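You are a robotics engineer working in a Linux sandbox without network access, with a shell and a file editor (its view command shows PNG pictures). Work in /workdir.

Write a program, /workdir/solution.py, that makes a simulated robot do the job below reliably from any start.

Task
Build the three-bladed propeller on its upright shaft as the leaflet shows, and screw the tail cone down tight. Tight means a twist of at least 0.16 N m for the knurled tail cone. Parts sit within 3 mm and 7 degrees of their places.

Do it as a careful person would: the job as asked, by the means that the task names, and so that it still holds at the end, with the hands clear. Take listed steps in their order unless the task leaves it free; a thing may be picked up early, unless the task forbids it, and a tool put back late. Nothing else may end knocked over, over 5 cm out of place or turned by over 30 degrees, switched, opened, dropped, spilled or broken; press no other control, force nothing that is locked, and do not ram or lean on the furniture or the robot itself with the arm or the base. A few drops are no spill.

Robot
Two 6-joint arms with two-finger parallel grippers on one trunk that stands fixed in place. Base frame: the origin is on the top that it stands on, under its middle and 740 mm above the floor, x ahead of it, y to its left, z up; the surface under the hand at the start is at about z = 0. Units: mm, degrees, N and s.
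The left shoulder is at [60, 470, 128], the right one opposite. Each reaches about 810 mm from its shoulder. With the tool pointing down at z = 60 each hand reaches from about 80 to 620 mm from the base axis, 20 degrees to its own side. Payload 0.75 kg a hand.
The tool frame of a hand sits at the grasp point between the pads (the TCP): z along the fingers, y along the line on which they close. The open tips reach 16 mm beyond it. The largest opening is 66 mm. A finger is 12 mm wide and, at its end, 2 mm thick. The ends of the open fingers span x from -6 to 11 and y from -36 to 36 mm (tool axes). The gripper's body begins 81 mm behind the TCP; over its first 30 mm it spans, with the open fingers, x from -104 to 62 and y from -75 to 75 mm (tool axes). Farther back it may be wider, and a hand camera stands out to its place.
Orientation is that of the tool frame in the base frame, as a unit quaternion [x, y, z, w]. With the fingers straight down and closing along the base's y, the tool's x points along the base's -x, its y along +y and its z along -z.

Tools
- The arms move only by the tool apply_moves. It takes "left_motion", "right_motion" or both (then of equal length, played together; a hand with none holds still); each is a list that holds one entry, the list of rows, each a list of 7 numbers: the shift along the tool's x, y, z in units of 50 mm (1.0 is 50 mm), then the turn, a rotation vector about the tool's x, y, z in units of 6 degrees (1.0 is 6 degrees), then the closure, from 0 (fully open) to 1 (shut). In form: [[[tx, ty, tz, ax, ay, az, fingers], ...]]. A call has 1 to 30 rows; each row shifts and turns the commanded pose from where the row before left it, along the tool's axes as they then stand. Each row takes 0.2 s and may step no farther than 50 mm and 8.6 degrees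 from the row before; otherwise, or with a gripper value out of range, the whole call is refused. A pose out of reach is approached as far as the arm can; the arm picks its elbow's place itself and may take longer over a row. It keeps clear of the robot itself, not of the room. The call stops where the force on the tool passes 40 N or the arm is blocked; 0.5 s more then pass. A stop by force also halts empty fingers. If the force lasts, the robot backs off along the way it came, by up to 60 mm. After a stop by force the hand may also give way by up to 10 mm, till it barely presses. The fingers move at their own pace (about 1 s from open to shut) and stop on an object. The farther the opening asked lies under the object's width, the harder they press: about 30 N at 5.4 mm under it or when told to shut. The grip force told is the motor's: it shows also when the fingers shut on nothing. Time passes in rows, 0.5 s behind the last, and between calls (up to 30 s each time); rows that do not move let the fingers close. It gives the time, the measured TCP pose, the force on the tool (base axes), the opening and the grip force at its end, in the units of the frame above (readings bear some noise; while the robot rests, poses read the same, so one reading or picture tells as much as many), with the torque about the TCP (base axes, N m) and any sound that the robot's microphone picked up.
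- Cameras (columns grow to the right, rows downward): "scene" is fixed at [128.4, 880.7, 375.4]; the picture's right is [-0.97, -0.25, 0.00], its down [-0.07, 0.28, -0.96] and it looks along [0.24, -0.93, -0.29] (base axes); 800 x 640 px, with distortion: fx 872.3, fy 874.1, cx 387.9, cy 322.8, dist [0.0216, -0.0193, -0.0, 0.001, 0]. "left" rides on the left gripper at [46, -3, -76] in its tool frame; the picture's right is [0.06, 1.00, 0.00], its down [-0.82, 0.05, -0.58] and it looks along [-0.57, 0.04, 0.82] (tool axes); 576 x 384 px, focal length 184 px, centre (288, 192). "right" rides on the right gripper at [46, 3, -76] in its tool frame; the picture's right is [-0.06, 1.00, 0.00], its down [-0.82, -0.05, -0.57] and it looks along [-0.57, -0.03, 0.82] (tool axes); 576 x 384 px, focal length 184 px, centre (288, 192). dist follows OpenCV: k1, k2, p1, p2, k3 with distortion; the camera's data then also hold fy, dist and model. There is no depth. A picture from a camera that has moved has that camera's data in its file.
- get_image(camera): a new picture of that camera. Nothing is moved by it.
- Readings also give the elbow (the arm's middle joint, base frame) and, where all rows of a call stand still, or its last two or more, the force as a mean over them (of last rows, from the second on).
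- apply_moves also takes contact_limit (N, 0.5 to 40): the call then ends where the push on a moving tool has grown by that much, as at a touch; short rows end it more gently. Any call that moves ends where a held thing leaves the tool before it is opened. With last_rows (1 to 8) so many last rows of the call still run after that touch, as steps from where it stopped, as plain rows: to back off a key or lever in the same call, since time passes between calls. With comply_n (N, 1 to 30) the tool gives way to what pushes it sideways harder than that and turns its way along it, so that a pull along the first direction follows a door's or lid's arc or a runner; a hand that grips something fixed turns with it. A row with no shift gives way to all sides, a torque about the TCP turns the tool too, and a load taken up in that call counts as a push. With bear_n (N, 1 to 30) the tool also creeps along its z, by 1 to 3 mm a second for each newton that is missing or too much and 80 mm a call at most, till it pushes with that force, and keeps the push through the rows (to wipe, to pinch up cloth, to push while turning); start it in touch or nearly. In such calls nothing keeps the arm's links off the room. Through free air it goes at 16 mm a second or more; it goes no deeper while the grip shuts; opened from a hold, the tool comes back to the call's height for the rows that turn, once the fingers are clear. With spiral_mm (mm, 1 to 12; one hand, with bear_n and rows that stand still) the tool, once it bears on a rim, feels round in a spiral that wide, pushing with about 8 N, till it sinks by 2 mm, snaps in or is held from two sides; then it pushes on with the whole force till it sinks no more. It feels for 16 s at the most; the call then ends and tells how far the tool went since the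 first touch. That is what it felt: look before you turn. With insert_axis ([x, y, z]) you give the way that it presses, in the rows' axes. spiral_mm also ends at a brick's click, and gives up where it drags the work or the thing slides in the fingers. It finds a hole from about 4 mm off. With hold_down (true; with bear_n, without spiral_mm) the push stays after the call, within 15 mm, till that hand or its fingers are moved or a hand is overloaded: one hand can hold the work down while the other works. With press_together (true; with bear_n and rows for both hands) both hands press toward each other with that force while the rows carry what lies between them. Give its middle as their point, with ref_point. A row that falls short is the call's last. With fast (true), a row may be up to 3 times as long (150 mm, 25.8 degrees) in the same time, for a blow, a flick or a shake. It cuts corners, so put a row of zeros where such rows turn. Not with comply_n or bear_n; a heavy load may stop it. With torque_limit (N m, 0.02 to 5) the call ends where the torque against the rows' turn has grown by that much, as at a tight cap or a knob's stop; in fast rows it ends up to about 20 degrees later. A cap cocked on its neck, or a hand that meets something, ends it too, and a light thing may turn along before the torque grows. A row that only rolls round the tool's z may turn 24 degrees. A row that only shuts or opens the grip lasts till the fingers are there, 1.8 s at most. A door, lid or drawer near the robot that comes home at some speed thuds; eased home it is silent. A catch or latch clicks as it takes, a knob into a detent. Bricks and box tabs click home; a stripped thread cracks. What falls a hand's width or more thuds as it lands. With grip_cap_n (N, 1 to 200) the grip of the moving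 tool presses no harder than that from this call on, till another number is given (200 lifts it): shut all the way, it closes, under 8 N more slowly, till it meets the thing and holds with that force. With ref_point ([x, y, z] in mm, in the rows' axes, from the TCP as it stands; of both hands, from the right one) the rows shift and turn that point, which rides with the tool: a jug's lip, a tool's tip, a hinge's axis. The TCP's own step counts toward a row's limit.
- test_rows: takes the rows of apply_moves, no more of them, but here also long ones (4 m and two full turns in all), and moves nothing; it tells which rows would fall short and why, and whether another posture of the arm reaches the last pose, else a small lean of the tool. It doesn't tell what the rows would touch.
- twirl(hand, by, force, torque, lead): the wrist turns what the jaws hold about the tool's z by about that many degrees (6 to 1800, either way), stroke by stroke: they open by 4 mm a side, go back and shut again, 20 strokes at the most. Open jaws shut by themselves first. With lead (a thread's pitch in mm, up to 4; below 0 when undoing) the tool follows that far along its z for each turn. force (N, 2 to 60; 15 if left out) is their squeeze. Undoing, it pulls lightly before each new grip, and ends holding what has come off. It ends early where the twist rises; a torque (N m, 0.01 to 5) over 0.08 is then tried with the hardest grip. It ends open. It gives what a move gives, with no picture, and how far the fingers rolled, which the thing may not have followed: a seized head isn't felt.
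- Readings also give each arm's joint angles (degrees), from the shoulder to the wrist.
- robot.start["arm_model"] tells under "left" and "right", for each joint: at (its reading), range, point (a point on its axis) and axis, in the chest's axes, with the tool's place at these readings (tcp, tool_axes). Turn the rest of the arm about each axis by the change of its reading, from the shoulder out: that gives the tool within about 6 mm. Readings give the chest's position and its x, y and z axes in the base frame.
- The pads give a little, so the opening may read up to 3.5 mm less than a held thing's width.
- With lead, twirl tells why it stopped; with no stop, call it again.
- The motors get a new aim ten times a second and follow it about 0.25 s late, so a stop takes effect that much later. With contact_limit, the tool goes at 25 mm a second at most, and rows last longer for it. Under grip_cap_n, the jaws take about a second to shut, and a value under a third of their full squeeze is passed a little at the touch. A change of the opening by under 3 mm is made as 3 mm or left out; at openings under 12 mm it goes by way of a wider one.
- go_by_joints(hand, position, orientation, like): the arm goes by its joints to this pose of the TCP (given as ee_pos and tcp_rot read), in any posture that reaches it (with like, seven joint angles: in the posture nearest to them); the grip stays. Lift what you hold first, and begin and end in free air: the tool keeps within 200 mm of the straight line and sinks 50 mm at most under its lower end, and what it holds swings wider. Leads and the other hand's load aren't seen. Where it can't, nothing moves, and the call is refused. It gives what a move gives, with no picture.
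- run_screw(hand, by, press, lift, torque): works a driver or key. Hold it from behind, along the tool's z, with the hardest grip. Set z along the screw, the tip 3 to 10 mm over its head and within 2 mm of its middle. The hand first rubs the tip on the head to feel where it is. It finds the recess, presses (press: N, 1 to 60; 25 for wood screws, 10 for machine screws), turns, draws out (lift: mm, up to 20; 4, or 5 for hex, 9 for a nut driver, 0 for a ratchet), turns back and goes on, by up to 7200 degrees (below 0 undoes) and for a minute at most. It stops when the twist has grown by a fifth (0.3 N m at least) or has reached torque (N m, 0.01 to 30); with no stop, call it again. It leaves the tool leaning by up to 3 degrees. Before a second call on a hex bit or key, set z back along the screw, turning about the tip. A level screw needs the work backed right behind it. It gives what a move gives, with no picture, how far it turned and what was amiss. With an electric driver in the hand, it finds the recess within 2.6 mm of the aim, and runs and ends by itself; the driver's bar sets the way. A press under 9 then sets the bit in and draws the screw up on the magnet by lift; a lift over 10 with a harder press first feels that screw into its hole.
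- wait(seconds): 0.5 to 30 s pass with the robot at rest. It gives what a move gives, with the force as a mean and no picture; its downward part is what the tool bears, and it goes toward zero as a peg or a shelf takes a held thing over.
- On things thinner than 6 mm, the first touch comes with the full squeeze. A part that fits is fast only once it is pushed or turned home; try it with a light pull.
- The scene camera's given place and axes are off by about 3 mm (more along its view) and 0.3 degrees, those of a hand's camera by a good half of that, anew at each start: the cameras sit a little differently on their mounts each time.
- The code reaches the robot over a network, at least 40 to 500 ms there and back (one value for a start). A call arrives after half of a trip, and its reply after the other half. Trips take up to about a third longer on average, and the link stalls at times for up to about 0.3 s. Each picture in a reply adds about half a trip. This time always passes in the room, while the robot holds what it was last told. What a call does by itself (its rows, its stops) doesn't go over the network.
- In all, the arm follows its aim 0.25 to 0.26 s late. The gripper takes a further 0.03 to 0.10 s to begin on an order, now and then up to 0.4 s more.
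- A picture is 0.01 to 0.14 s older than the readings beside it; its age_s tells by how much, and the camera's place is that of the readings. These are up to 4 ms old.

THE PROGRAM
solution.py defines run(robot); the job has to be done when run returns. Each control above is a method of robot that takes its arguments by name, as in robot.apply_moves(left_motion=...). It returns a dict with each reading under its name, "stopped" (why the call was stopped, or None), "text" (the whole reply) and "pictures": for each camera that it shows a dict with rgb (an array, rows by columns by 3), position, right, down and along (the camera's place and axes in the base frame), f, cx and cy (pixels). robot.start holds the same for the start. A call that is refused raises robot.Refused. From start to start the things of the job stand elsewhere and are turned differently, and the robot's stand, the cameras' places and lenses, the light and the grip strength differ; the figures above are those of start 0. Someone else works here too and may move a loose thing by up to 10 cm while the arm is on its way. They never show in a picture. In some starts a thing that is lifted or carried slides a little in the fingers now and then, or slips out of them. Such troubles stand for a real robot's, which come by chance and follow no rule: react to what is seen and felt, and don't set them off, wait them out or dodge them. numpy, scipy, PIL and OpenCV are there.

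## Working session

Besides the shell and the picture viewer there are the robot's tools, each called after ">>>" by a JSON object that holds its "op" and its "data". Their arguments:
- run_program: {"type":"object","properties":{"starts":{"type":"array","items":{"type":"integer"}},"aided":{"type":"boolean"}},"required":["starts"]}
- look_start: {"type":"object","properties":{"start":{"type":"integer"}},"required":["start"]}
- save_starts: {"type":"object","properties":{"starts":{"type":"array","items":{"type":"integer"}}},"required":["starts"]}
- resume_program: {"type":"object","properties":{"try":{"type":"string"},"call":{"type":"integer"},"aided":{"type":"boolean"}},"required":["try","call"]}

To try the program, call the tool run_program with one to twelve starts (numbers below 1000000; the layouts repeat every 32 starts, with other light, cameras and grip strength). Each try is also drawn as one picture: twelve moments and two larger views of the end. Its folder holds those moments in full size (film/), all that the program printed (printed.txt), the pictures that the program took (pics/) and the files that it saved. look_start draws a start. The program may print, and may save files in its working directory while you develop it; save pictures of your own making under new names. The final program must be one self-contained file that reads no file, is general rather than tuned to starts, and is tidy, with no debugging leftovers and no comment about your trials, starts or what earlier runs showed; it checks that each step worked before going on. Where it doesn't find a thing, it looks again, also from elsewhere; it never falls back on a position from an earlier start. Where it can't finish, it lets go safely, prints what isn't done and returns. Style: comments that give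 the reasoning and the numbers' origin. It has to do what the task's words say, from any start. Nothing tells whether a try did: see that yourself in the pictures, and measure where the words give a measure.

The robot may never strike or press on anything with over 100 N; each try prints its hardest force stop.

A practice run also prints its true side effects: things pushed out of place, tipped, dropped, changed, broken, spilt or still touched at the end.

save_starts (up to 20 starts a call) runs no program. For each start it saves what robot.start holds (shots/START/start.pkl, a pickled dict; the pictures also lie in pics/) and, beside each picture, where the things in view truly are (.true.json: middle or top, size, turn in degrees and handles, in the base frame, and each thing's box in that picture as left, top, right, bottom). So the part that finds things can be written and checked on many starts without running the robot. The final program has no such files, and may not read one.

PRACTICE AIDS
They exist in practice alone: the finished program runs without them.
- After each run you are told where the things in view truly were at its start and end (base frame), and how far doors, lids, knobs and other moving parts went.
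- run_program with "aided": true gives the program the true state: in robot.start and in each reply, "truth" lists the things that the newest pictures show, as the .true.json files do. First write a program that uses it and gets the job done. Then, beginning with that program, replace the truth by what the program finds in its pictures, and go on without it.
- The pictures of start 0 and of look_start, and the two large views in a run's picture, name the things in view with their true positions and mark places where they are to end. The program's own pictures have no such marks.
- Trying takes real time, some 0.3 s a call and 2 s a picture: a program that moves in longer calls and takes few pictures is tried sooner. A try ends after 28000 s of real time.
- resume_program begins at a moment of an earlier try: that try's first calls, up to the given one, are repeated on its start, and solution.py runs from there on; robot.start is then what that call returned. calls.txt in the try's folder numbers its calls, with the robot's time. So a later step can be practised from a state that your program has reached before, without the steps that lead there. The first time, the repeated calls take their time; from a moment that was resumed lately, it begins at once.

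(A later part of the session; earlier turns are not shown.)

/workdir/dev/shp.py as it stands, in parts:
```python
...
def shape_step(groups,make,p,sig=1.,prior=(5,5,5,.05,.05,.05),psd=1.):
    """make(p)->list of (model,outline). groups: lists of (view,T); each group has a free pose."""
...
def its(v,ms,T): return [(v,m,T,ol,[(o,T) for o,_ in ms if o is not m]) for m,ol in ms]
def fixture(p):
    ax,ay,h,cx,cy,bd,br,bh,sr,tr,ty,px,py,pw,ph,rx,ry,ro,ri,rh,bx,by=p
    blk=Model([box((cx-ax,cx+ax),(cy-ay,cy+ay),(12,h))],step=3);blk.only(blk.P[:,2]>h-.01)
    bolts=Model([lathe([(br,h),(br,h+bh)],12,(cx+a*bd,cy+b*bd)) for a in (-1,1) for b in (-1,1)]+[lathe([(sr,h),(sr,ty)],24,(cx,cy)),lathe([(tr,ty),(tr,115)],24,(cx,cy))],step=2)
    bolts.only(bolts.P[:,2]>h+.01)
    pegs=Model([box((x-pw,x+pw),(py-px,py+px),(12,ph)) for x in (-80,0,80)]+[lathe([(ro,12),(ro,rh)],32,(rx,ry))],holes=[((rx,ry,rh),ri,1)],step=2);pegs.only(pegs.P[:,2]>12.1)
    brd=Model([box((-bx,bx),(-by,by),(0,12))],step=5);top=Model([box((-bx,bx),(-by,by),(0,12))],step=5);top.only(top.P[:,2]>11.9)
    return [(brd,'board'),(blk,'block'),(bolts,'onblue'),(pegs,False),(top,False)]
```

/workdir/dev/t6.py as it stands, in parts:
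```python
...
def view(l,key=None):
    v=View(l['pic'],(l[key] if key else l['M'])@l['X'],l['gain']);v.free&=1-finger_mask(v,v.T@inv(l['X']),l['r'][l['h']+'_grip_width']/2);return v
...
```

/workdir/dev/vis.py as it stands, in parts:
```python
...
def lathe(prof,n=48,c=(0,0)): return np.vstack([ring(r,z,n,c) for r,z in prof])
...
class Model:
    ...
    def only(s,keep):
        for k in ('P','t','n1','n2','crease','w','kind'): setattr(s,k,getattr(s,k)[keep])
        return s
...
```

View /tmp/a.png

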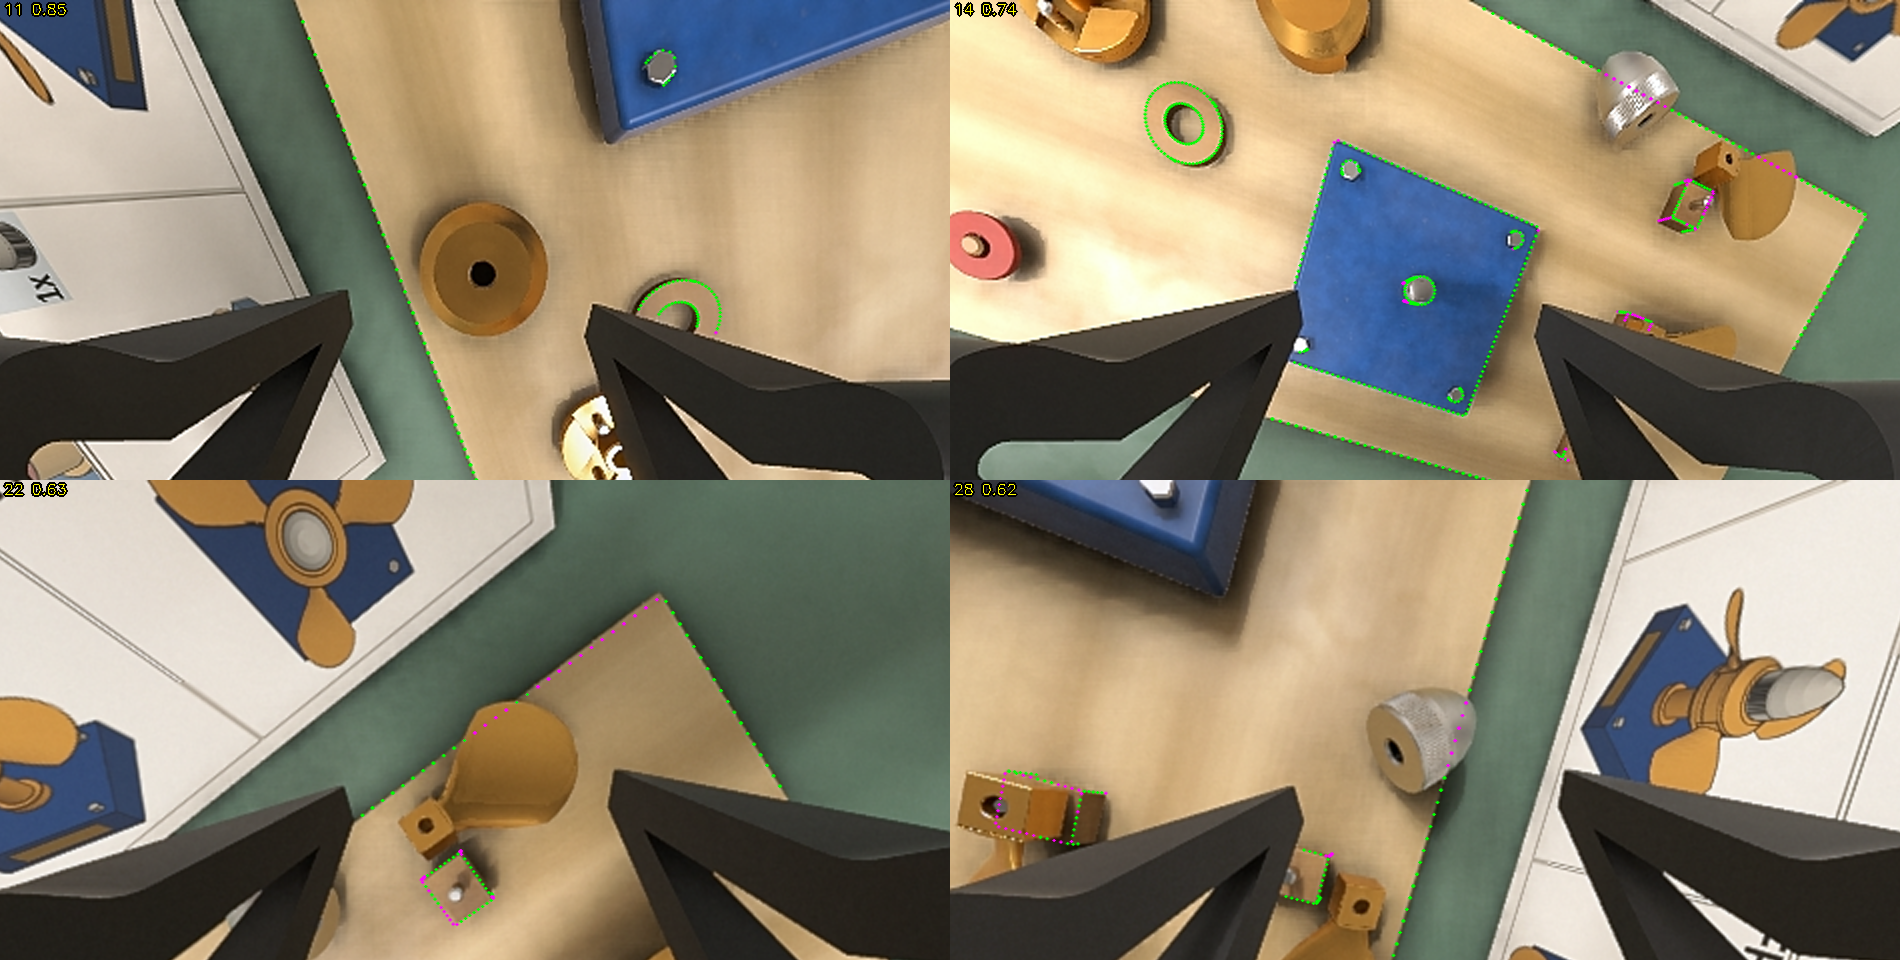

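```bash
cd /workdir/dev; python3 - <<'E'
s=open('shp.py').read()
a=s.index('def fixture')
s=s[:a]+'''def fixture(p):
    ax,ay,h,r,bd,br,bh,sr,tr,ty,px,py,pw,ph,p0,pp,rx,ry,ro,ri,rh,x0,x1,y0,y1=p;cx,cy=-25,0
    pts=[box((cx-ax+r-r*np.cos(e),cx+ax-r+r*np.cos(e)),(cy-ay+r,cy+ay-r),(h-r+r*np.sin(e),)) for e in np.arange(5)*np.pi/8]+[box((cx-ax+r,cx+ax-r),(cy-ay+r-r*np.cos(e),cy+ay-r+r*np.cos(e)),(h-r+r*np.sin(e),)) for e in np.arange(5)*np.pi/8]
    blk=Model([np.vstack(pts+[box((cx-ax,cx+ax),(cy-ay+r,cy+ay-r),(12,)),box((cx-ax+r,cx+ax-r),(cy-ay,cy+ay),(12,))])],step=3);blk.only((blk.P[:,2]>h-r-.01)&(abs(blk.P[:,:2]-[cx,cy]).min(1)<52))
    bolts=Model([lathe([(br,h),(br,h+bh)],12,(cx+a*bd,cy+b*bd)) for a in (-1,1) for b in (-1,1)]+[lathe([(sr,h),(sr,ty)],24,(cx,cy)),lathe([(tr,ty),(tr,115)],24,(cx,cy))],step=2)
    bolts.only(bolts.P[:,2]>h+.01)
    pegs=Model([box((x-pw,x+pw),(py-px,py+px),(12,ph)) for x in (p0-pp,p0,p0+pp)]+[lathe([(ro,12),(ro,rh)],32,(rx,ry))],holes=[((rx,ry,rh),ri,1)],step=2);pegs.only(pegs.P[:,2]>12.1)
    brd=Model([box((x0,x1),(y0,y1),(0,12))],step=5);top=Model([box((x0,x1),(y0,y1),(0,12))],step=5);top.only(top.P[:,2]>11.9)
    return [(brd,'board'),(blk,'block'),(bolts,'onblue'),(pegs,False),(top,False)]
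def frames(h,a):
    u=a[1]+OFF;f=a[1]+a[2];R0=Rz(a[0]);e=SH[h]+R0@[L1*np.sin(u),0,L1*np.cos(u)];w=e+R0@[L2*np.sin(f),0,L2*np.cos(f)]
    R3=R0@Ry(f)@Rz(a[3]);T=fk(h,a)
    return np.array([SH[h],SH[h],e,w,w,w]),np.array([[0,0,1],R0[:,1],R0[:,1],R3[:,2],R3[:,1],T[:3,2]]),T
def jac(h,a):
    P,X,T=frames(h,a);return np.c_[np.cross(X,T[:3,3]-P),X].T
def grav(h,a):
    P,X,T=frames(h,a);M=[(.8,(P[1]+P[2])/2,1),(.9,(P[2]+P[3])/2,2),(1.,xf(T,np.array([-15,0,-120])),5)]
    return np.array([sum(m*9.81e-3*X[i]@np.cross(p-P[i],[0,0,-1]) for m,p,k in M if i<=k) for i in range(6)])
'''
open('shp.py','w').write(s)
E
cat > t7.py <<'E'
from shp import *
A=pickle.load(open('A.pkl','rb'));V=[view(l,'W') for l in A]
p=[56,56,37.5,2,44,4.2,5,4.8,4.5,99,9,-142,11,24,-.5,80,15,130,18,9,18,-125.5,124.5,-270,270]
def loc(l,v,ms,sigs,pr=(5,5,5,.04,.04,.04)):
    G,sc,H=fit(its(v,ms,l['B']),l['M'][:3,3],pr,sigs);v.T=inv(G)@v.T;l['W']=v.T@inv(l['X']);l['H']=H-np.diag(1/np.array(pr)**2.);l['sc']=sc
def feat(l):
    a=ik(l['h'],l['M']);J=jac(l['h'],a);t=grav(l['h'],a);return np.c_[J*D,J*D*t]
def err(l): return np.r_[l['W'][:3,3]-l['M'][:3,3],lg(l['W'][:3,:3]@l['M'][:3,:3].T)]
def model(show=False):
  for s in (1,4,7,12):
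    for h in SH:
        Ls=[l for l in A if l['s']==s and l['h']==h];w=np.ones(len(Ls));S=np.diag(np.array([.5,.5,.5,.003,.003,.003])**2)
        Ws=[np.linalg.inv(np.linalg.inv(l['H']+1e-6*np.eye(6))+S) for l in Ls]
        for it in range(10):
            N=np.diag(1/np.array([1]*6+[.3,.3,.3,1,1,1.])**2);b=0
            for l,W,k in zip(Ls,Ws,w): F=feat(l);N=N+k*F.T@W@F;b=b+k*F.T@W@err(l)
            x=np.linalg.solve(N,b);R=[err(l)-feat(l)@x for l in Ls];chi=np.array([r@W@r for r,W in zip(R,Ws)]);w=1/(1+chi/6)
        for l in Ls: e=feat(l)@x;l['P']=T_(rv(e[3:])@l['M'][:3,:3],l['M'][:3,3]+e[:3])
        if show: print(s,h,x,np.sort(chi).round().astype(int))
for it in range(7):
    ms=fixture(p);model()
    for l,v in zip(A,V):
        v.T=l['P']@l['X'];loc(l,v,ms[:2],(4,2.5),(1.5,1.5,1.5,.01,.01,.01));loc(l,v,ms,(1.5,1,.7),(3,3,3,.02,.02,.02))
    p,sd,sc=shape_step([[(v,l['B'])] for l,v in zip(A,V) if l['sc']>.55],fixture,p,1)
print(p,sc);model(True)
pickle.dump(A,open('A.pkl','wb'))
for l in A:
  if l['s'] in (1,12):
    sd=np.sqrt(np.diag(np.linalg.inv(l['H']+1e-6*np.eye(6))))
    if sd[:3].max()<1.2: print(l['s'],l['h'][0],'%.2f %.1f'%(l['sc'],sd[:3].max()),l['W'][:3,3]-l['P'][:3,3],lg(l['W'][:3,:3]@l['P'][:3,:3].T)/D,l['tag'])
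E
time python3 t7.py
```

```text
[  56.31   56.31   38.60    2.64   44.48    4.26    4.10    4.85    4.66  100.02    8.99 -143.56   10.95   24.13   -1.85   80.89   15.42  131.49   18.07    8.97   18.35 -126.14  126.56 -272.98
  273.05] [ 0.75  0.85  0.52  0.67  0.81]
1 left [-0.32  0.18  1.65  1.52  0.60 -1.66  0.00 -0.02 -0.50  0.12  0.61  0.12] [  1   1   2   3   3   3   4   4   4   4   6   7   8   8   9  12  15]
1 right [-0.04  0.49  0.63 -0.94  1.10 -2.01  0.00 -0.06 -0.25 -0.00 -0.11  0.05] [  1   2   4   5   6   6   6   7   7   8   8   9  12  13  16  16  24]
4 left [ 0.31 -1.04  0.20 -0.56  0.38  1.87  0.00  0.04  0.02  1.03 -0.20  0.00] [  1   2   2   3   3   4   4   5   9  10  12  13  19  21]
4 right [-0.11 -1.09  1.24  0.92 -0.85  3.37  0.00  0.03 -0.19  0.06  0.09 -0.09] [  1   3   3   4   4   4   5   7   7  11  11  20  22  27  28  39  43]
7 left [ 0.23 -0.07  0.86 -0.08  0.47  0.55  0.00 -0.00 -0.28  0.17  0.41  0.18] [  0   2   3   4   5   5   5   5   6   6   7   7   8   9   9  11  14  16  18  28]
7 right [-1.44 -0.70  0.30  4.57 -0.67  0.37  0.00 -0.05  0.09 -0.22  0.03  0.00] [  3  43]
12 left [-0.47 -0.39  1.27  1.60  0.07  0.41  0.00  0.03 -0.35  0.42 -0.01 -0.11] [  3   3   3   3   3   4   4   5   5   5   5   6   6   9  10  11  12]
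12 right [ 0.96  0.04  0.53 -2.46  0.23  1.25  0.00  0.02 -0.27  0.72 -0.04  0.03] [  1   2   2   2   2   2   3   6   6   6   7   8   8   8  10  11  14]
1 l 0.76 1.0 [-0.29 -1.72  1.93] [ 0.18  0.29  0.12] survey
1 l 0.83 1.0 [ 0.40  0.46  0.55] [-0.17  0.24 -0.20] red thrust washer
1 l 0.83 1.0 [-0.12  0.53  0.77] [-0.01 -0.04 -0.07] red thrust washer
1 l 0.76 0.8 [-0.33  0.79  0.44] [-0.12 -0.02 -0.06] red thrust washer
1 l 0.84 0.3 [ 0.95  0.41 -0.39] [-0.14  0.06 -0.15] dowelled hub half
1 l 0.84 0.5 [ 0.79  0.15 -0.29] [ 0.30  0.11  0.09] dowelled hub half
1 l 0.84 0.2 [ 0.46  0.64 -0.52] [ 0.13  0.17  0.01] dowelled hub half
1 l 0.85 0.4 [ 0.74 -0.70 -1.04] [ 0.12  0.26 -0.00] toothed hub half
1 l 0.82 0.5 [ 0.62 -1.25 -0.82] [ 0.22  0.18 -0.11] toothed hub half
1 l 0.75 0.4 [ 0.96 -1.21 -0.58] [ 0.07  0.10 -0.05] toothed hub half
1 l 0.76 0.3 [ 0.11 -0.63  0.14] [-0.04  0.15 -0.18] blue shaft block
1 l 0.78 0.3 [ 0.10 -0.87  0.99] [-0.12  0.21 -0.13] blue shaft block
1 l 0.74 0.3 [-0.09 -0.90  0.20] [ 0.13  0.07  0.17] blue shaft block
1 r 0.61 0.6 [-0.74 -1.38  0.12] [ 0.12 -0.24  0.01] propeller vane
1 r 0.57 1.1 [-1.56 -0.70  2.37] [ 0.51  0.12  0.25] propeller vane
1 r 0.64 0.6 [ 1.36  0.49 -0.52] [-0.05  0.01  0.24] propeller vane
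1 r 0.52 0.3 [ 1.14 -0.64 -0.68] [ 0.01  0.22 -0.05] propeller vane
1 r 0.65 0.7 [-0.19 -0.20 -1.13] [ 0.10  0.10  0.11] propeller vane
1 r 0.64 0.4 [ 0.67  0.10  0.68] [ 0.34  0.00  0.20] propeller vane
1 r 0.63 0.3 [ 0.39 -1.19 -0.51] [-0.03  0.41 -0.05] propeller vane
1 r 0.68 0.3 [ 0.50 -0.41  0.26] [-0.11  0.09 -0.04] propeller vane
1 r 0.63 0.9 [-0.01  0.49 -0.71] [-0.16  0.00  0.01] knurled tail cone
1 r 0.72 0.5 [ 0.50  0.50 -0.72] [-0.11  0.45 -0.02] knurled tail cone
1 r 0.54 0.5 [ 0.77  0.57 -1.13] [ 0.09  0.76  0.20] knurled tail cone
1 r 0.77 0.3 [ 0.16  0.67  1.54] [ 0.04  0.38  0.11] blue shaft block
1 r 0.66 0.5 [ 0.54  0.52  1.08] [-0.22  0.44 -0.09] blue shaft block
1 r 0.64 0.3 [-0.46 -0.04  1.54] [ 0.21  0.56  0.16] blue shaft block
12 l 0.87 0.7 [ 1.04  0.70 -0.10] [ 0.25  0.43  0.18] flanged stern bearing
12 l 0.81 0.6 [ 0.47  0.76  0.31] [ 0.00 -0.06 -0.11] flanged stern bearing
12 l 0.64 0.5 [ 0.02  1.53 -0.41] [ 0.18 -0.02  0.03] flanged stern bearing
12 l 0.82 0.6 [-0.90  0.91  0.26] [-0.06  0.07 -0.16] red thrust washer
12 l 0.88 1.1 [-0.66  0.66  0.41] [-0.00  0.01 -0.13] red thrust washer
12 l 0.86 0.5 [-0.32  0.23  0.27] [-0.03  0.29 -0.04] red thrust washer
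12 l 0.85 0.4 [ 0.01  0.04  0.10] [ 0.00  0.28 -0.24] knurled tail cone
12 l 0.81 0.3 [ 0.89  0.03 -0.15] [ 0.12  0.12 -0.05] knurled tail cone
12 l 0.78 0.3 [ 1.05 -0.69 -0.22] [-0.01  0.04  0.01] knurled tail cone
12 l 0.73 0.3 [ 0.61 -0.75 -0.30] [ 0.05  0.18  0.02] dowelled hub half
12 l 0.51 0.3 [ 0.32 -0.17 -0.72] [ 0.01  0.15  0.16] dowelled hub half
12 l 0.70 0.3 [ 0.14 -0.72 -0.56] [ 0.24  0.12 -0.02] dowelled hub half
12 l 0.80 0.3 [-0.30 -1.45  0.58] [ 0.08  0.14  0.01] blue shaft block
12 l 0.72 0.3 [-0.44 -1.15  0.33] [ 0.04  0.13  0.07] blue shaft block
12 l 0.81 0.3 [-0.04 -1.52  1.08] [-0.08  0.10 -0.07] blue shaft block
12 r 0.48 1.2 [-0.80 -0.77  1.20] [ 0.01  0.19 -0.11] survey
12 r 0.72 1.1 [-1.04  2.27  1.57] [-0.18  0.09 -0.22] survey
12 r 0.61 0.9 [-2.44  0.32  0.07] [-0.06 -0.21  0.03] propeller vane
12 r 0.73 0.4 [-1.12  0.97 -0.33] [-0.07 -0.17 -0.10] propeller vane
12 r 0.59 0.9 [-1.36  0.63 -0.35] [-0.08 -0.14  0.10] propeller vane
12 r 0.64 0.3 [ 0.07 -0.19  0.35] [-0.00  0.01 -0.17] propeller vane
12 r 0.69 0.3 [-0.87  0.07  0.00] [-0.06 -0.18 -0.01] propeller vane
12 r 0.66 0.5 [-0.47  0.06  0.15] [-0.25  0.09 -0.07] propeller vane
12 r 0.77 1.1 [ 0.78 -0.49  0.32] [-0.32 -0.28 -0.09] propeller vane
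12 r 0.52 0.7 [ 0.69 -0.16 -0.16] [-0.19  0.03 -0.14] toothed hub half
12 r 0.75 0.3 [-0.64  1.21 -0.24] [-0.10 -0.17 -0.05] blue shaft block
12 r 0.69 0.4 [-0.66  1.38 -0.09] [-0.09 -0.22 -0.11] blue shaft block
12 r 0.67 0.4 [-0.42  1.36  0.25] [-0.44 -0.09 -0.08] blue shaft block
real	0m47.604s
user	0m45.733s
sys	0m1.629s
```

```bash
cd /workdir; ls -la . dev runs; wc -l dev/*.py
```

```text
.:
total 40
drwxr-xr-x  7 agent agent 4096 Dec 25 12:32 .
drwxr-xr-x 22 root  root  4096 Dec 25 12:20 ..
drwxr-xr-x  3 agent agent 4096 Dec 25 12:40 dev
-rw-r--r--  1 agent agent  693 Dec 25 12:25 lay.py
drwxr-xr-x  2 agent agent 4096 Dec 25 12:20 pics
drwxr-xr-x 10 agent agent 4096 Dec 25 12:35 runs
drwxr-xr-x 34 agent agent 4096 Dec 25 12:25 shots
-rw-r--r--  1 agent agent 3043 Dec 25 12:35 solution.py
drwxr-xr-x  3 agent agent 4096 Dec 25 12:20 start0

dev:
total 95400
drwxr-xr-x 3 agent agent     4096 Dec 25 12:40 .
drwxr-xr-x 7 agent agent     4096 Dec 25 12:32 ..
-rw-r--r-- 1 agent agent 80960420 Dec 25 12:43 A.pkl
-rw-r--r-- 1 agent agent 16656037 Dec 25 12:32 L0.pkl
drwxr-xr-x 2 agent agent     4096 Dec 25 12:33 __pycache__
-rw-r--r-- 1 agent agent     3332 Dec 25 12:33 kin.py
-rw-r--r-- 1 agent agent      469 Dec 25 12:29 sheet.py
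-rw-r--r-- 1 agent agent     3271 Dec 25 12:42 shp.py
-rw-r--r-- 1 agent agent     1315 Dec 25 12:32 t1.py
-rw-r--r-- 1 agent agent     1041 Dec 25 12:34 t2.py
-rw-r--r-- 1 agent agent      522 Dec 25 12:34 t3.py
-rw-r--r-- 1 agent agent     1120 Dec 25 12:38 t4.py
-rw-r--r-- 1 agent agent     2021 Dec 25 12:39 t5.py
-rw-r--r-- 1 agent agent     2193 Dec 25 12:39 t6.py
-rw-r--r-- 1 agent agent     1840 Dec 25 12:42 t7.py
-rw-r--r-- 1 agent agent      314 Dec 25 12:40 t8.py
-rw-r--r-- 1 agent agent      623 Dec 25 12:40 t9.py
-rw-r--r-- 1 agent agent     7857 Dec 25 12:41 vis.py

runs:
total 40
drwxr-xr-x 10 agent agent 4096 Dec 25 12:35 .
drwxr-xr-x  7 agent agent 4096 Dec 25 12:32 ..
drwxr-xr-x  4 agent agent 4096 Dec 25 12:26 003_start0
drwxr-xr-x  4 agent agent 4096 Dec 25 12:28 004_start0
drwxr-xr-x  4 agent agent 4096 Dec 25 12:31 005_start0
drwxr-xr-x  4 agent agent 4096 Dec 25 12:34 006_start0
drwxr-xr-x  4 agent agent 4096 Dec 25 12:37 007_start1
drwxr-xr-x  4 agent agent 4096 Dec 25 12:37 007_start12
drwxr-xr-x  4 agent agent 4096 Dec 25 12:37 007_start4
drwxr-xr-x  4 agent agent 4096 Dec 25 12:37 007_start7
   68 dev/kin.py
    8 dev/sheet.py
   41 dev/shp.py
   18 dev/t1.py
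   16 dev/t2.py
   10 dev/t3.py
   23 dev/t4.py
   36 dev/t5.py
   38 dev/t6.py
   30 dev/t7.py
    6 dev/t8.py
   10 dev/t9.py
  137 dev/vis.py
  441 total
```

```bash
cd /workdir; cat dev/kin.py; cat dev/vis.py
```

```text
import numpy as np, pickle
from scipy.spatial.transform import Rotation as Rot
np.set_printoptions(precision=2,suppress=True,linewidth=200,floatmode='fixed',sign=' ')
D=np.pi/180
def rv(v): return Rot.from_rotvec(v).as_matrix()
def lg(R): return Rot.from_matrix(R).as_rotvec()
def Rx(a): return rv([a,0,0])
def Ry(a): return rv([0,a,0])
def Rz(a): return rv([0,0,a])
def T_(R,p):
    T=np.eye(4);T[:3,:3]=R;T[:3,3]=p;return T
def inv(T): return T_(T[:3,:3].T,-T[:3,:3].T@T[:3,3])
def pose(r,h): return T_(Rot.from_quat(r[h+'_tcp_rot']).as_matrix(), r[h+'_ee_pos'])
def campose(p): return T_(Rot.from_matrix(np.array([p['right'],p['down'],p['along']]).T).as_matrix(),p['position'])
SH={'left':np.array([60,470,128.]),'right':np.array([60,-470,128.])}
L1,L2,L3,OFF=305.88,300.,199.75,11.224*D
DOWN=np.diag([-1.,1,-1])
def fk(h,a):
    u=a[1]+OFF;f=a[1]+a[2]
    R=Rz(a[0])@Ry(f)@Rz(a[3])@Ry(a[4])@Rz(a[5])
    w=SH[h]+Rz(a[0])@[L1*np.sin(u)+L2*np.sin(f),0,L1*np.cos(u)+L2*np.cos(f)]
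    return T_(R,w+L3*R[:,2])
def ik(h,T):
    w=T[:3,3]-L3*T[:3,2]-SH[h];a0=np.arctan2(w[1],w[0]);r=np.hypot(w[0],w[1]);d=np.hypot(r,w[2])
    c=(d*d-L1*L1-L2*L2)/(2*L1*L2)
    if abs(c)>1: return None
    b=np.arccos(c);u=np.arctan2(r,w[2])-np.arctan2(L2*np.sin(b),L1+L2*np.cos(b));f=u+b
    M=(Rz(a0)@Ry(f)).T@T[:3,:3]
    return np.array([a0,u-OFF,f-u+OFF,np.arctan2(M[1,2],M[0,2]),np.arccos(np.clip(M[2,2],-1,1)),np.arctan2(M[2,1],-M[2,0])])
def tool(p,yaw=0,pitch=0,roll=0): return T_(Rz(yaw*D)@DOWN@Ry(pitch*D)@Rx(roll*D),p)
class Arm:
    def __init__(s,robot,h,log):
        s.robot=robot;s.h=h;s.C=pose(robot.start,h);s.g=0;s.r=robot.start;s.log=log
    def rows(s,Ts,g=None,step=35,ang=7):
        rows=[];C=s.C
        if g is not None: s.g=g
        for T in Ts:
            dp=T[:3,3]-C[:3,3];dr=lg(C[:3,:3].T@T[:3,:3]);n=max(1,int(np.ceil(max(np.linalg.norm(dp)/step,np.linalg.norm(dr)/D/ang))))
            C0=C
            for i in range(1,n+1):
                N=T_(C0[:3,:3]@rv(dr*i/n),C0[:3,3]+dp*i/n);X=inv(C)@N
                rows.append([*map(float,X[:3,3]/50),*map(float,lg(X[:3,:3])/D/6),float(s.g)]);C=N
        s.C=C
        return rows
    def go(s,*Ts,g=None,step=35,ang=7,**kw):
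        P=[];C=s.C
        for T in Ts: P+=path(s.h,C,T,step,ang);C=T
        rows=s.rows(P,g,49,8.5)
        for i in range(0,len(rows),30):
            s.r=s.robot.apply_moves(**{s.h+'_motion':[rows[i:i+30]]},**kw)
            if s.r['stopped']: print('STOPPED',s.r['stopped'])
        return s.r
    @property
    def M(s): return pose(s.r,s.h)
    def snap(s,tag='',cam=None):
        r=s.robot.get_image(camera=cam or s.h);p=r['pictures'][cam or s.h]
        s.log.append(dict(tag=tag,h=s.h,cam=cam or s.h,pic=p,M=s.M,C=s.C.copy(),r={k:v for k,v in s.r.items() if k!='pictures'},truth=r.get('truth')))
        return p

def path(h,A,B,step=35,ang=7):
    a,b=ik(h,A),ik(h,B)
    def mid(t):
        z=A[:3,2]*(1-t)+B[:3,2]*t;z/=np.linalg.norm(z);x=np.cross([0,1,0],z);x/=np.linalg.norm(x)
        q=ik(h,T_(np.c_[x,np.cross(z,x),z],A[:3,3]*(1-t)+B[:3,3]*t));q[5]=a[5]*(1-t)+b[5]*t
        return fk(h,q)
    S=[mid(t) for t in np.linspace(0,1,9)]
    n=int(np.ceil(8*max(max(np.linalg.norm(p[:3,3]-q[:3,3])/step,np.linalg.norm(lg(p[:3,:3].T@q[:3,:3]))/D/ang) for p,q in zip(S,S[1:]))+1e-9))
    return [mid(i/n) for i in range(1,n)]+[B]
import numpy as np, cv2
from scipy.spatial import ConvexHull
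from kin import *
def ring(r,z,n=48,c=(0,0)):
    a=np.arange(n)*2*np.pi/n
    return np.c_[c[0]+r*np.cos(a),c[1]+r*np.sin(a),np.full(n,float(z))]
def lathe(prof,n=48,c=(0,0)): return np.vstack([ring(r,z,n,c) for r,z in prof])
def box(x,y,z): return np.array([[a,b,c] for a in x for b in y for c in z],float)
class Model:
    def __init__(s,solids,holes=(),curves=(),step=1.5,crease=25):
        s.solids=[];s.planes=[];S=[]
        for pts in solids:
            H=ConvexHull(pts);E=H.equations
            s.solids.append(pts[H.vertices]);s.planes.append(np.unique(E.round(5),axis=0))
            for i,(tri,nb) in enumerate(zip(H.simplices,H.neighbors)):
                for k,j in enumerate(nb):
                    c=E[i,:3]@E[j,:3]
                    if j<i or c>.99999: continue
                    a,b=pts[np.delete(tri,k)];l=np.linalg.norm(b-a);n=max(1,round(l/step))
                    for t in (np.arange(n)+.5)/n: S.append([*(a+t*(b-a)),*((b-a)/l),*E[i,:3],*E[j,:3],c<np.cos(crease*D),l/n/step,0])
        for c,r,nz in holes:
            n=max(12,round(2*np.pi*r/step*1.5))
            for a in np.arange(n)*2*np.pi/n: S.append([c[0]+r*np.cos(a),c[1]+r*np.sin(a),c[2],-np.sin(a),np.cos(a),0,0,0,nz,0,0,nz,1,1,1])
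        for P in curves:
            t=np.gradient(P,axis=0);l=np.linalg.norm(t,axis=1)
            for p,d,w in zip(P,t/l[:,None],l/step): S.append([*p,*d,0,0,1,0,0,-1,1,w,2])
        S=np.array(S,float);s.P,s.t,s.n1,s.n2=S[:,0:3],S[:,3:6],S[:,6:9],S[:,9:12];s.crease=S[:,12]>0;s.w=S[:,13];s.kind=S[:,14];s.curves=curves
    def only(s,keep):
        for k in ('P','t','n1','n2','crease','w','kind'): setattr(s,k,getattr(s,k)[keep])
        return s
    def hides(s,P,c):
        v=c-P;L=np.linalg.norm(v,axis=1);v=v/L[:,None];hid=np.zeros(len(P),bool)
        for E in s.planes:
            a=v@E[:,:3].T;b=P@E[:,:3].T+E[:,3]+.15
            t=-b/np.where(abs(a)<1e-9,1e-9,a)
            t0=np.where(a<0,t,-1e9).max(1);t1=np.where(a>=0,t,1e9).min(1)
            hid|=(t0<t1)&(t1>0)&(t0<L)
        return hid
    def edges(s,c,outline=False):
        v=c-s.P;f1=(s.n1*v).sum(1)>0;f2=(s.n2*v).sum(1)>0
        i=np.flatnonzero((f1!=f2)|(s.crease&f1&f2&(not outline)))
        return i[~s.hides(s.P[i],c)]
def ramp(x,a,b): return np.clip((x-a)/(b-a),0,1)
class View:
    def __init__(s,pic,T=None,gain=(1,1,1)):
        s.f=pic['f'];s.c=np.array([pic['cx'],pic['cy']])-.5
        s.T=campose(pic) if T is None else T
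        I=pic['rgb'].astype(np.float32)*np.float32(gain);s.rgb=np.clip(I,0,255).astype(np.uint8)
        I=cv2.GaussianBlur(I,(0,0),.7);R,G,B=I[...,0],I[...,1],I[...,2]
        s.L=I.mean(2);s.norm=cv2.GaussianBlur(s.L,(0,0),3)+30
        F=np.dstack([.6*s.L,R-B,1.5*(R-G)])
        s.gx=cv2.Sobel(F,-1,1,0,ksize=3)/8;s.gy=cv2.Sobel(F,-1,0,1,ksize=3)/8
        s.u=np.log((R+8)/(G+8));s.b=np.log((B+8)/(G+8))
        s.blue=ramp(s.b-s.u,.3,.6)
        s.green=ramp(s.u,0,-.08)*ramp(s.b,.12,.03)*ramp(s.L,25,45)
        s.wood=ramp(s.u,.02,.1)
        s.dark=ramp(I.max(2),110,80)*ramp(abs(s.b-s.u),.6,.4)
        s.free=np.ones(I.shape[:2],np.uint8);s.free[:3]=s.free[-3:]=0;s.free[:,:3]=s.free[:,-3:]=0
    def sides(s,kind):
        return {'board':(s.wood,s.green),'block':(s.blue,1-s.blue),'finger':(s.dark,1-s.dark),'onblue':(1-s.blue,s.blue),'any':None}[kind]
    def proj(s,X):
        Y=(X-s.T[:3,3])@s.T[:3,:3]
        return s.c+s.f*Y[...,:2]/np.maximum(Y[...,2:],1e-3)
    def ray(s,uv):
        d=np.concatenate([(np.asarray(uv,float)-s.c)/s.f,np.ones(np.shape(uv)[:-1]+(1,))],-1)@s.T[:3,:3].T
        return d/np.linalg.norm(d,axis=-1,keepdims=True)
    def onz(s,uv,z):
        d=s.ray(uv);return s.T[:3,3]+d*((z-s.T[2,3])/d[...,2:])
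def at(img,uv):
    uv=np.asarray(uv,np.float32);sh=uv.shape[:-1];uv=uv.reshape(len(uv),-1,2)
    o=cv2.remap(img,uv,None,cv2.INTER_LINEAR,borderMode=cv2.BORDER_CONSTANT)
    return o.reshape(sh+img.shape[2:])
def xf(T,P): return P@T[:3,:3].T+T[:3,3]
def measure(v,m,T,R,outline=False,occ=()):
    c=xf(inv(T),v.T[:3,3]);i=m.edges(c,bool(outline))
    X=xf(T,m.P[i]);Y=xf(inv(v.T),X);uv=v.proj(X)
    ok=(Y[:,2]>15)&(uv[:,0]>2)&(uv[:,1]>2)&(uv[:,0]<v.free.shape[1]-3)&(uv[:,1]<v.free.shape[0]-3)
    ok[ok]=v.free[uv[ok,1].round().astype(int),uv[ok,0].round().astype(int)]>0
    for mo,To in occ:
        Ti=inv(To);ok[ok]=~mo.hides(xf(Ti,X[ok]),xf(Ti,v.T[:3,3]))
    i,X,Y,uv=i[ok],X[ok],Y[ok],uv[ok]
    if len(i)==0: return None
    t=v.proj(X+.1*m.t[i]@T[:3,:3].T)-uv;l=np.linalg.norm(t,axis=1)+1e-9;t/=l[:,None];n=np.c_[-t[:,1],t[:,0]]
    w=m.w[i]*np.minimum(1,l*10*Y[:,2]/v.f)
    g=np.c_[n*v.f/Y[:,2:],-(n*Y[:,:2]).sum(1)*v.f/Y[:,2]**2]@v.T[:3,:3].T
    sg=np.where((g*((m.n1[i]+m.n2[i])@T[:3,:3].T)).sum(1)<0,-1,1)[:,None];n=n*sg;g=g*sg
    o=np.arange(-R-.5,R+.51,.5)
    q=uv[:,None]+o[None,:,None]*n[:,None];k=1/at(v.norm,uv)[:,None,None];gx=at(v.gx,q)*k;gy=at(v.gy,q)*k
    gn=np.linalg.norm(gx*n[:,None,:1]+gy*n[:,None,1:],axis=2);gt=np.linalg.norm(gx*t[:,None,:1]+gy*t[:,None,1:],axis=2)
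    a,b,c=gn[:,:-2],gn[:,1:-1],gn[:,2:]
    pk=(b>=a)&(b>c);d=o[1:-1]+.25*np.where(pk,(a-c)/np.minimum(a-2*b+c,-1e-9),0)
    st=np.maximum(b-1.5*gt[:,1:-1],0);st=pk*st**2/(st**2+.025**2)*(1+np.minimum(st,.3)/.15)/2
    if outline and outline!='any':
        a,b=v.sides(outline);st=st*at(a,q[:,1:-1]-2*n[:,None])*at(b,q[:,1:-1]+2*n[:,None])
    return dict(i=i,X=X,uv=uv,n=n,w=w,d=d,st=st,g=g)
def assign(M,pred,sig):
    e=M['d']-pred[:,None];k=M['st']*np.exp(-e*e/(2*sig*sig));tot=k.sum(1)
    return (k*e).sum(1)/(tot+1e-9),M['w']*tot/(tot+.15)
def fit(items,c,prior,sigs=(4,2.5,1.5,1,.7)):
    """items: (view,model,T,outline,occ); finds a world motion G about point c applied to all T."""
    G=np.eye(4);x=np.zeros(6);Pi=np.diag(1/np.array(prior,float)**2)
    for sig in sigs:
        Ms=[measure(v,m,G@T,np.ceil(2.2*sig),ol,occ) for v,m,T,ol,occ in items];Ms=[M for M in Ms if M]
        if not Ms: return G,0,None
        M={k:np.concatenate([m[k] for m in Ms]) for k in Ms[0]}
        J=np.c_[M['g'],np.cross(M['X']-c-x[:3],M['g'])];dx=np.zeros(6)
        for it in range(4):
            e,w=assign(M,J@dx,sig);w=w/(2*sig)**2
            H=(J*w[:,None]).T@J+Pi
            dx+=np.linalg.solve(H,J.T@(w*e)-Pi@(x+dx))
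        x=np.r_[x[:3]+dx[:3],lg(rv(dx[3:])@rv(x[3:]))];R=rv(x[3:]);G=T_(R,c+x[:3]-R@c)
    e,w=assign(M,J@dx,.7)
    return G,w.sum()/M['w'].sum(),H
def draw(v,items,z=3,crop=None):
    im=cv2.resize(v.rgb,None,fx=z,fy=z,interpolation=cv2.INTER_CUBIC)
    for m,T,*r in items:
        M=measure(v,m,T,2,*r)
        if M is None: continue
        e,w=assign(M,np.zeros(len(M['w'])),.7)
        for p,k in zip(M['uv'],w/M['w']): cv2.circle(im,tuple(((p+.5)*z*8-4).round().astype(int)),8,(0,255,0) if k>.5 else (255,0,255),-1,cv2.LINE_AA,3)
    if crop is not None:
        x,y,r=[int(round(a)) for a in crop];im=np.pad(im,((r*z*2,)*2,(r*z*2,)*2,(0,0)));im=im[(y+r)*z:(y+3*r)*z,(x+r)*z:(x+3*r)*z]
    return im

def wb_finger(p):
    f=np.median(np.r_[p['rgb'][335:380,10:60].reshape(-1,3),p['rgb'][335:380,-60:-10].reshape(-1,3)],0)+1.
    return f[1]/f*np.exp([.02,0,-.08])
def finger_pts(w,s): return np.array([[x,w+y,z] for xs,ys,z in (((-1.5,8.45),(0,1.6),16),((-18,17.9),(4.6,21.6),-30)) for x in xs for y in ys])*[1,s,1]
def fingers(w):
    m=Model([finger_pts(w,1),finger_pts(w,-1)],step=1);m.w[m.P[:,2]<-24]=1e-6;return m
def finger_mask(v,Ttool,w):
    m=np.zeros(v.L.shape,np.uint8)
    for s in (1,-1):
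        for P in (finger_pts(w,s),box((-20,20),(s*(w+3.5),s*(w+23)),(-30,-36)),np.vstack([box((-27,28),(s*(w+4),s*(w+27)),(-44,-62)),box((30.5,),(s*(w+4),s*(w+27)),(-50,-58))])):
            q=v.proj(xf(Ttool,P));cv2.fillConvexPoly(m,cv2.convexHull(np.clip(q,-3000,3000).round().astype(np.int32)),1)
    m[330:]=1
    return cv2.dilate(m,np.ones((5,5),np.uint8))
```

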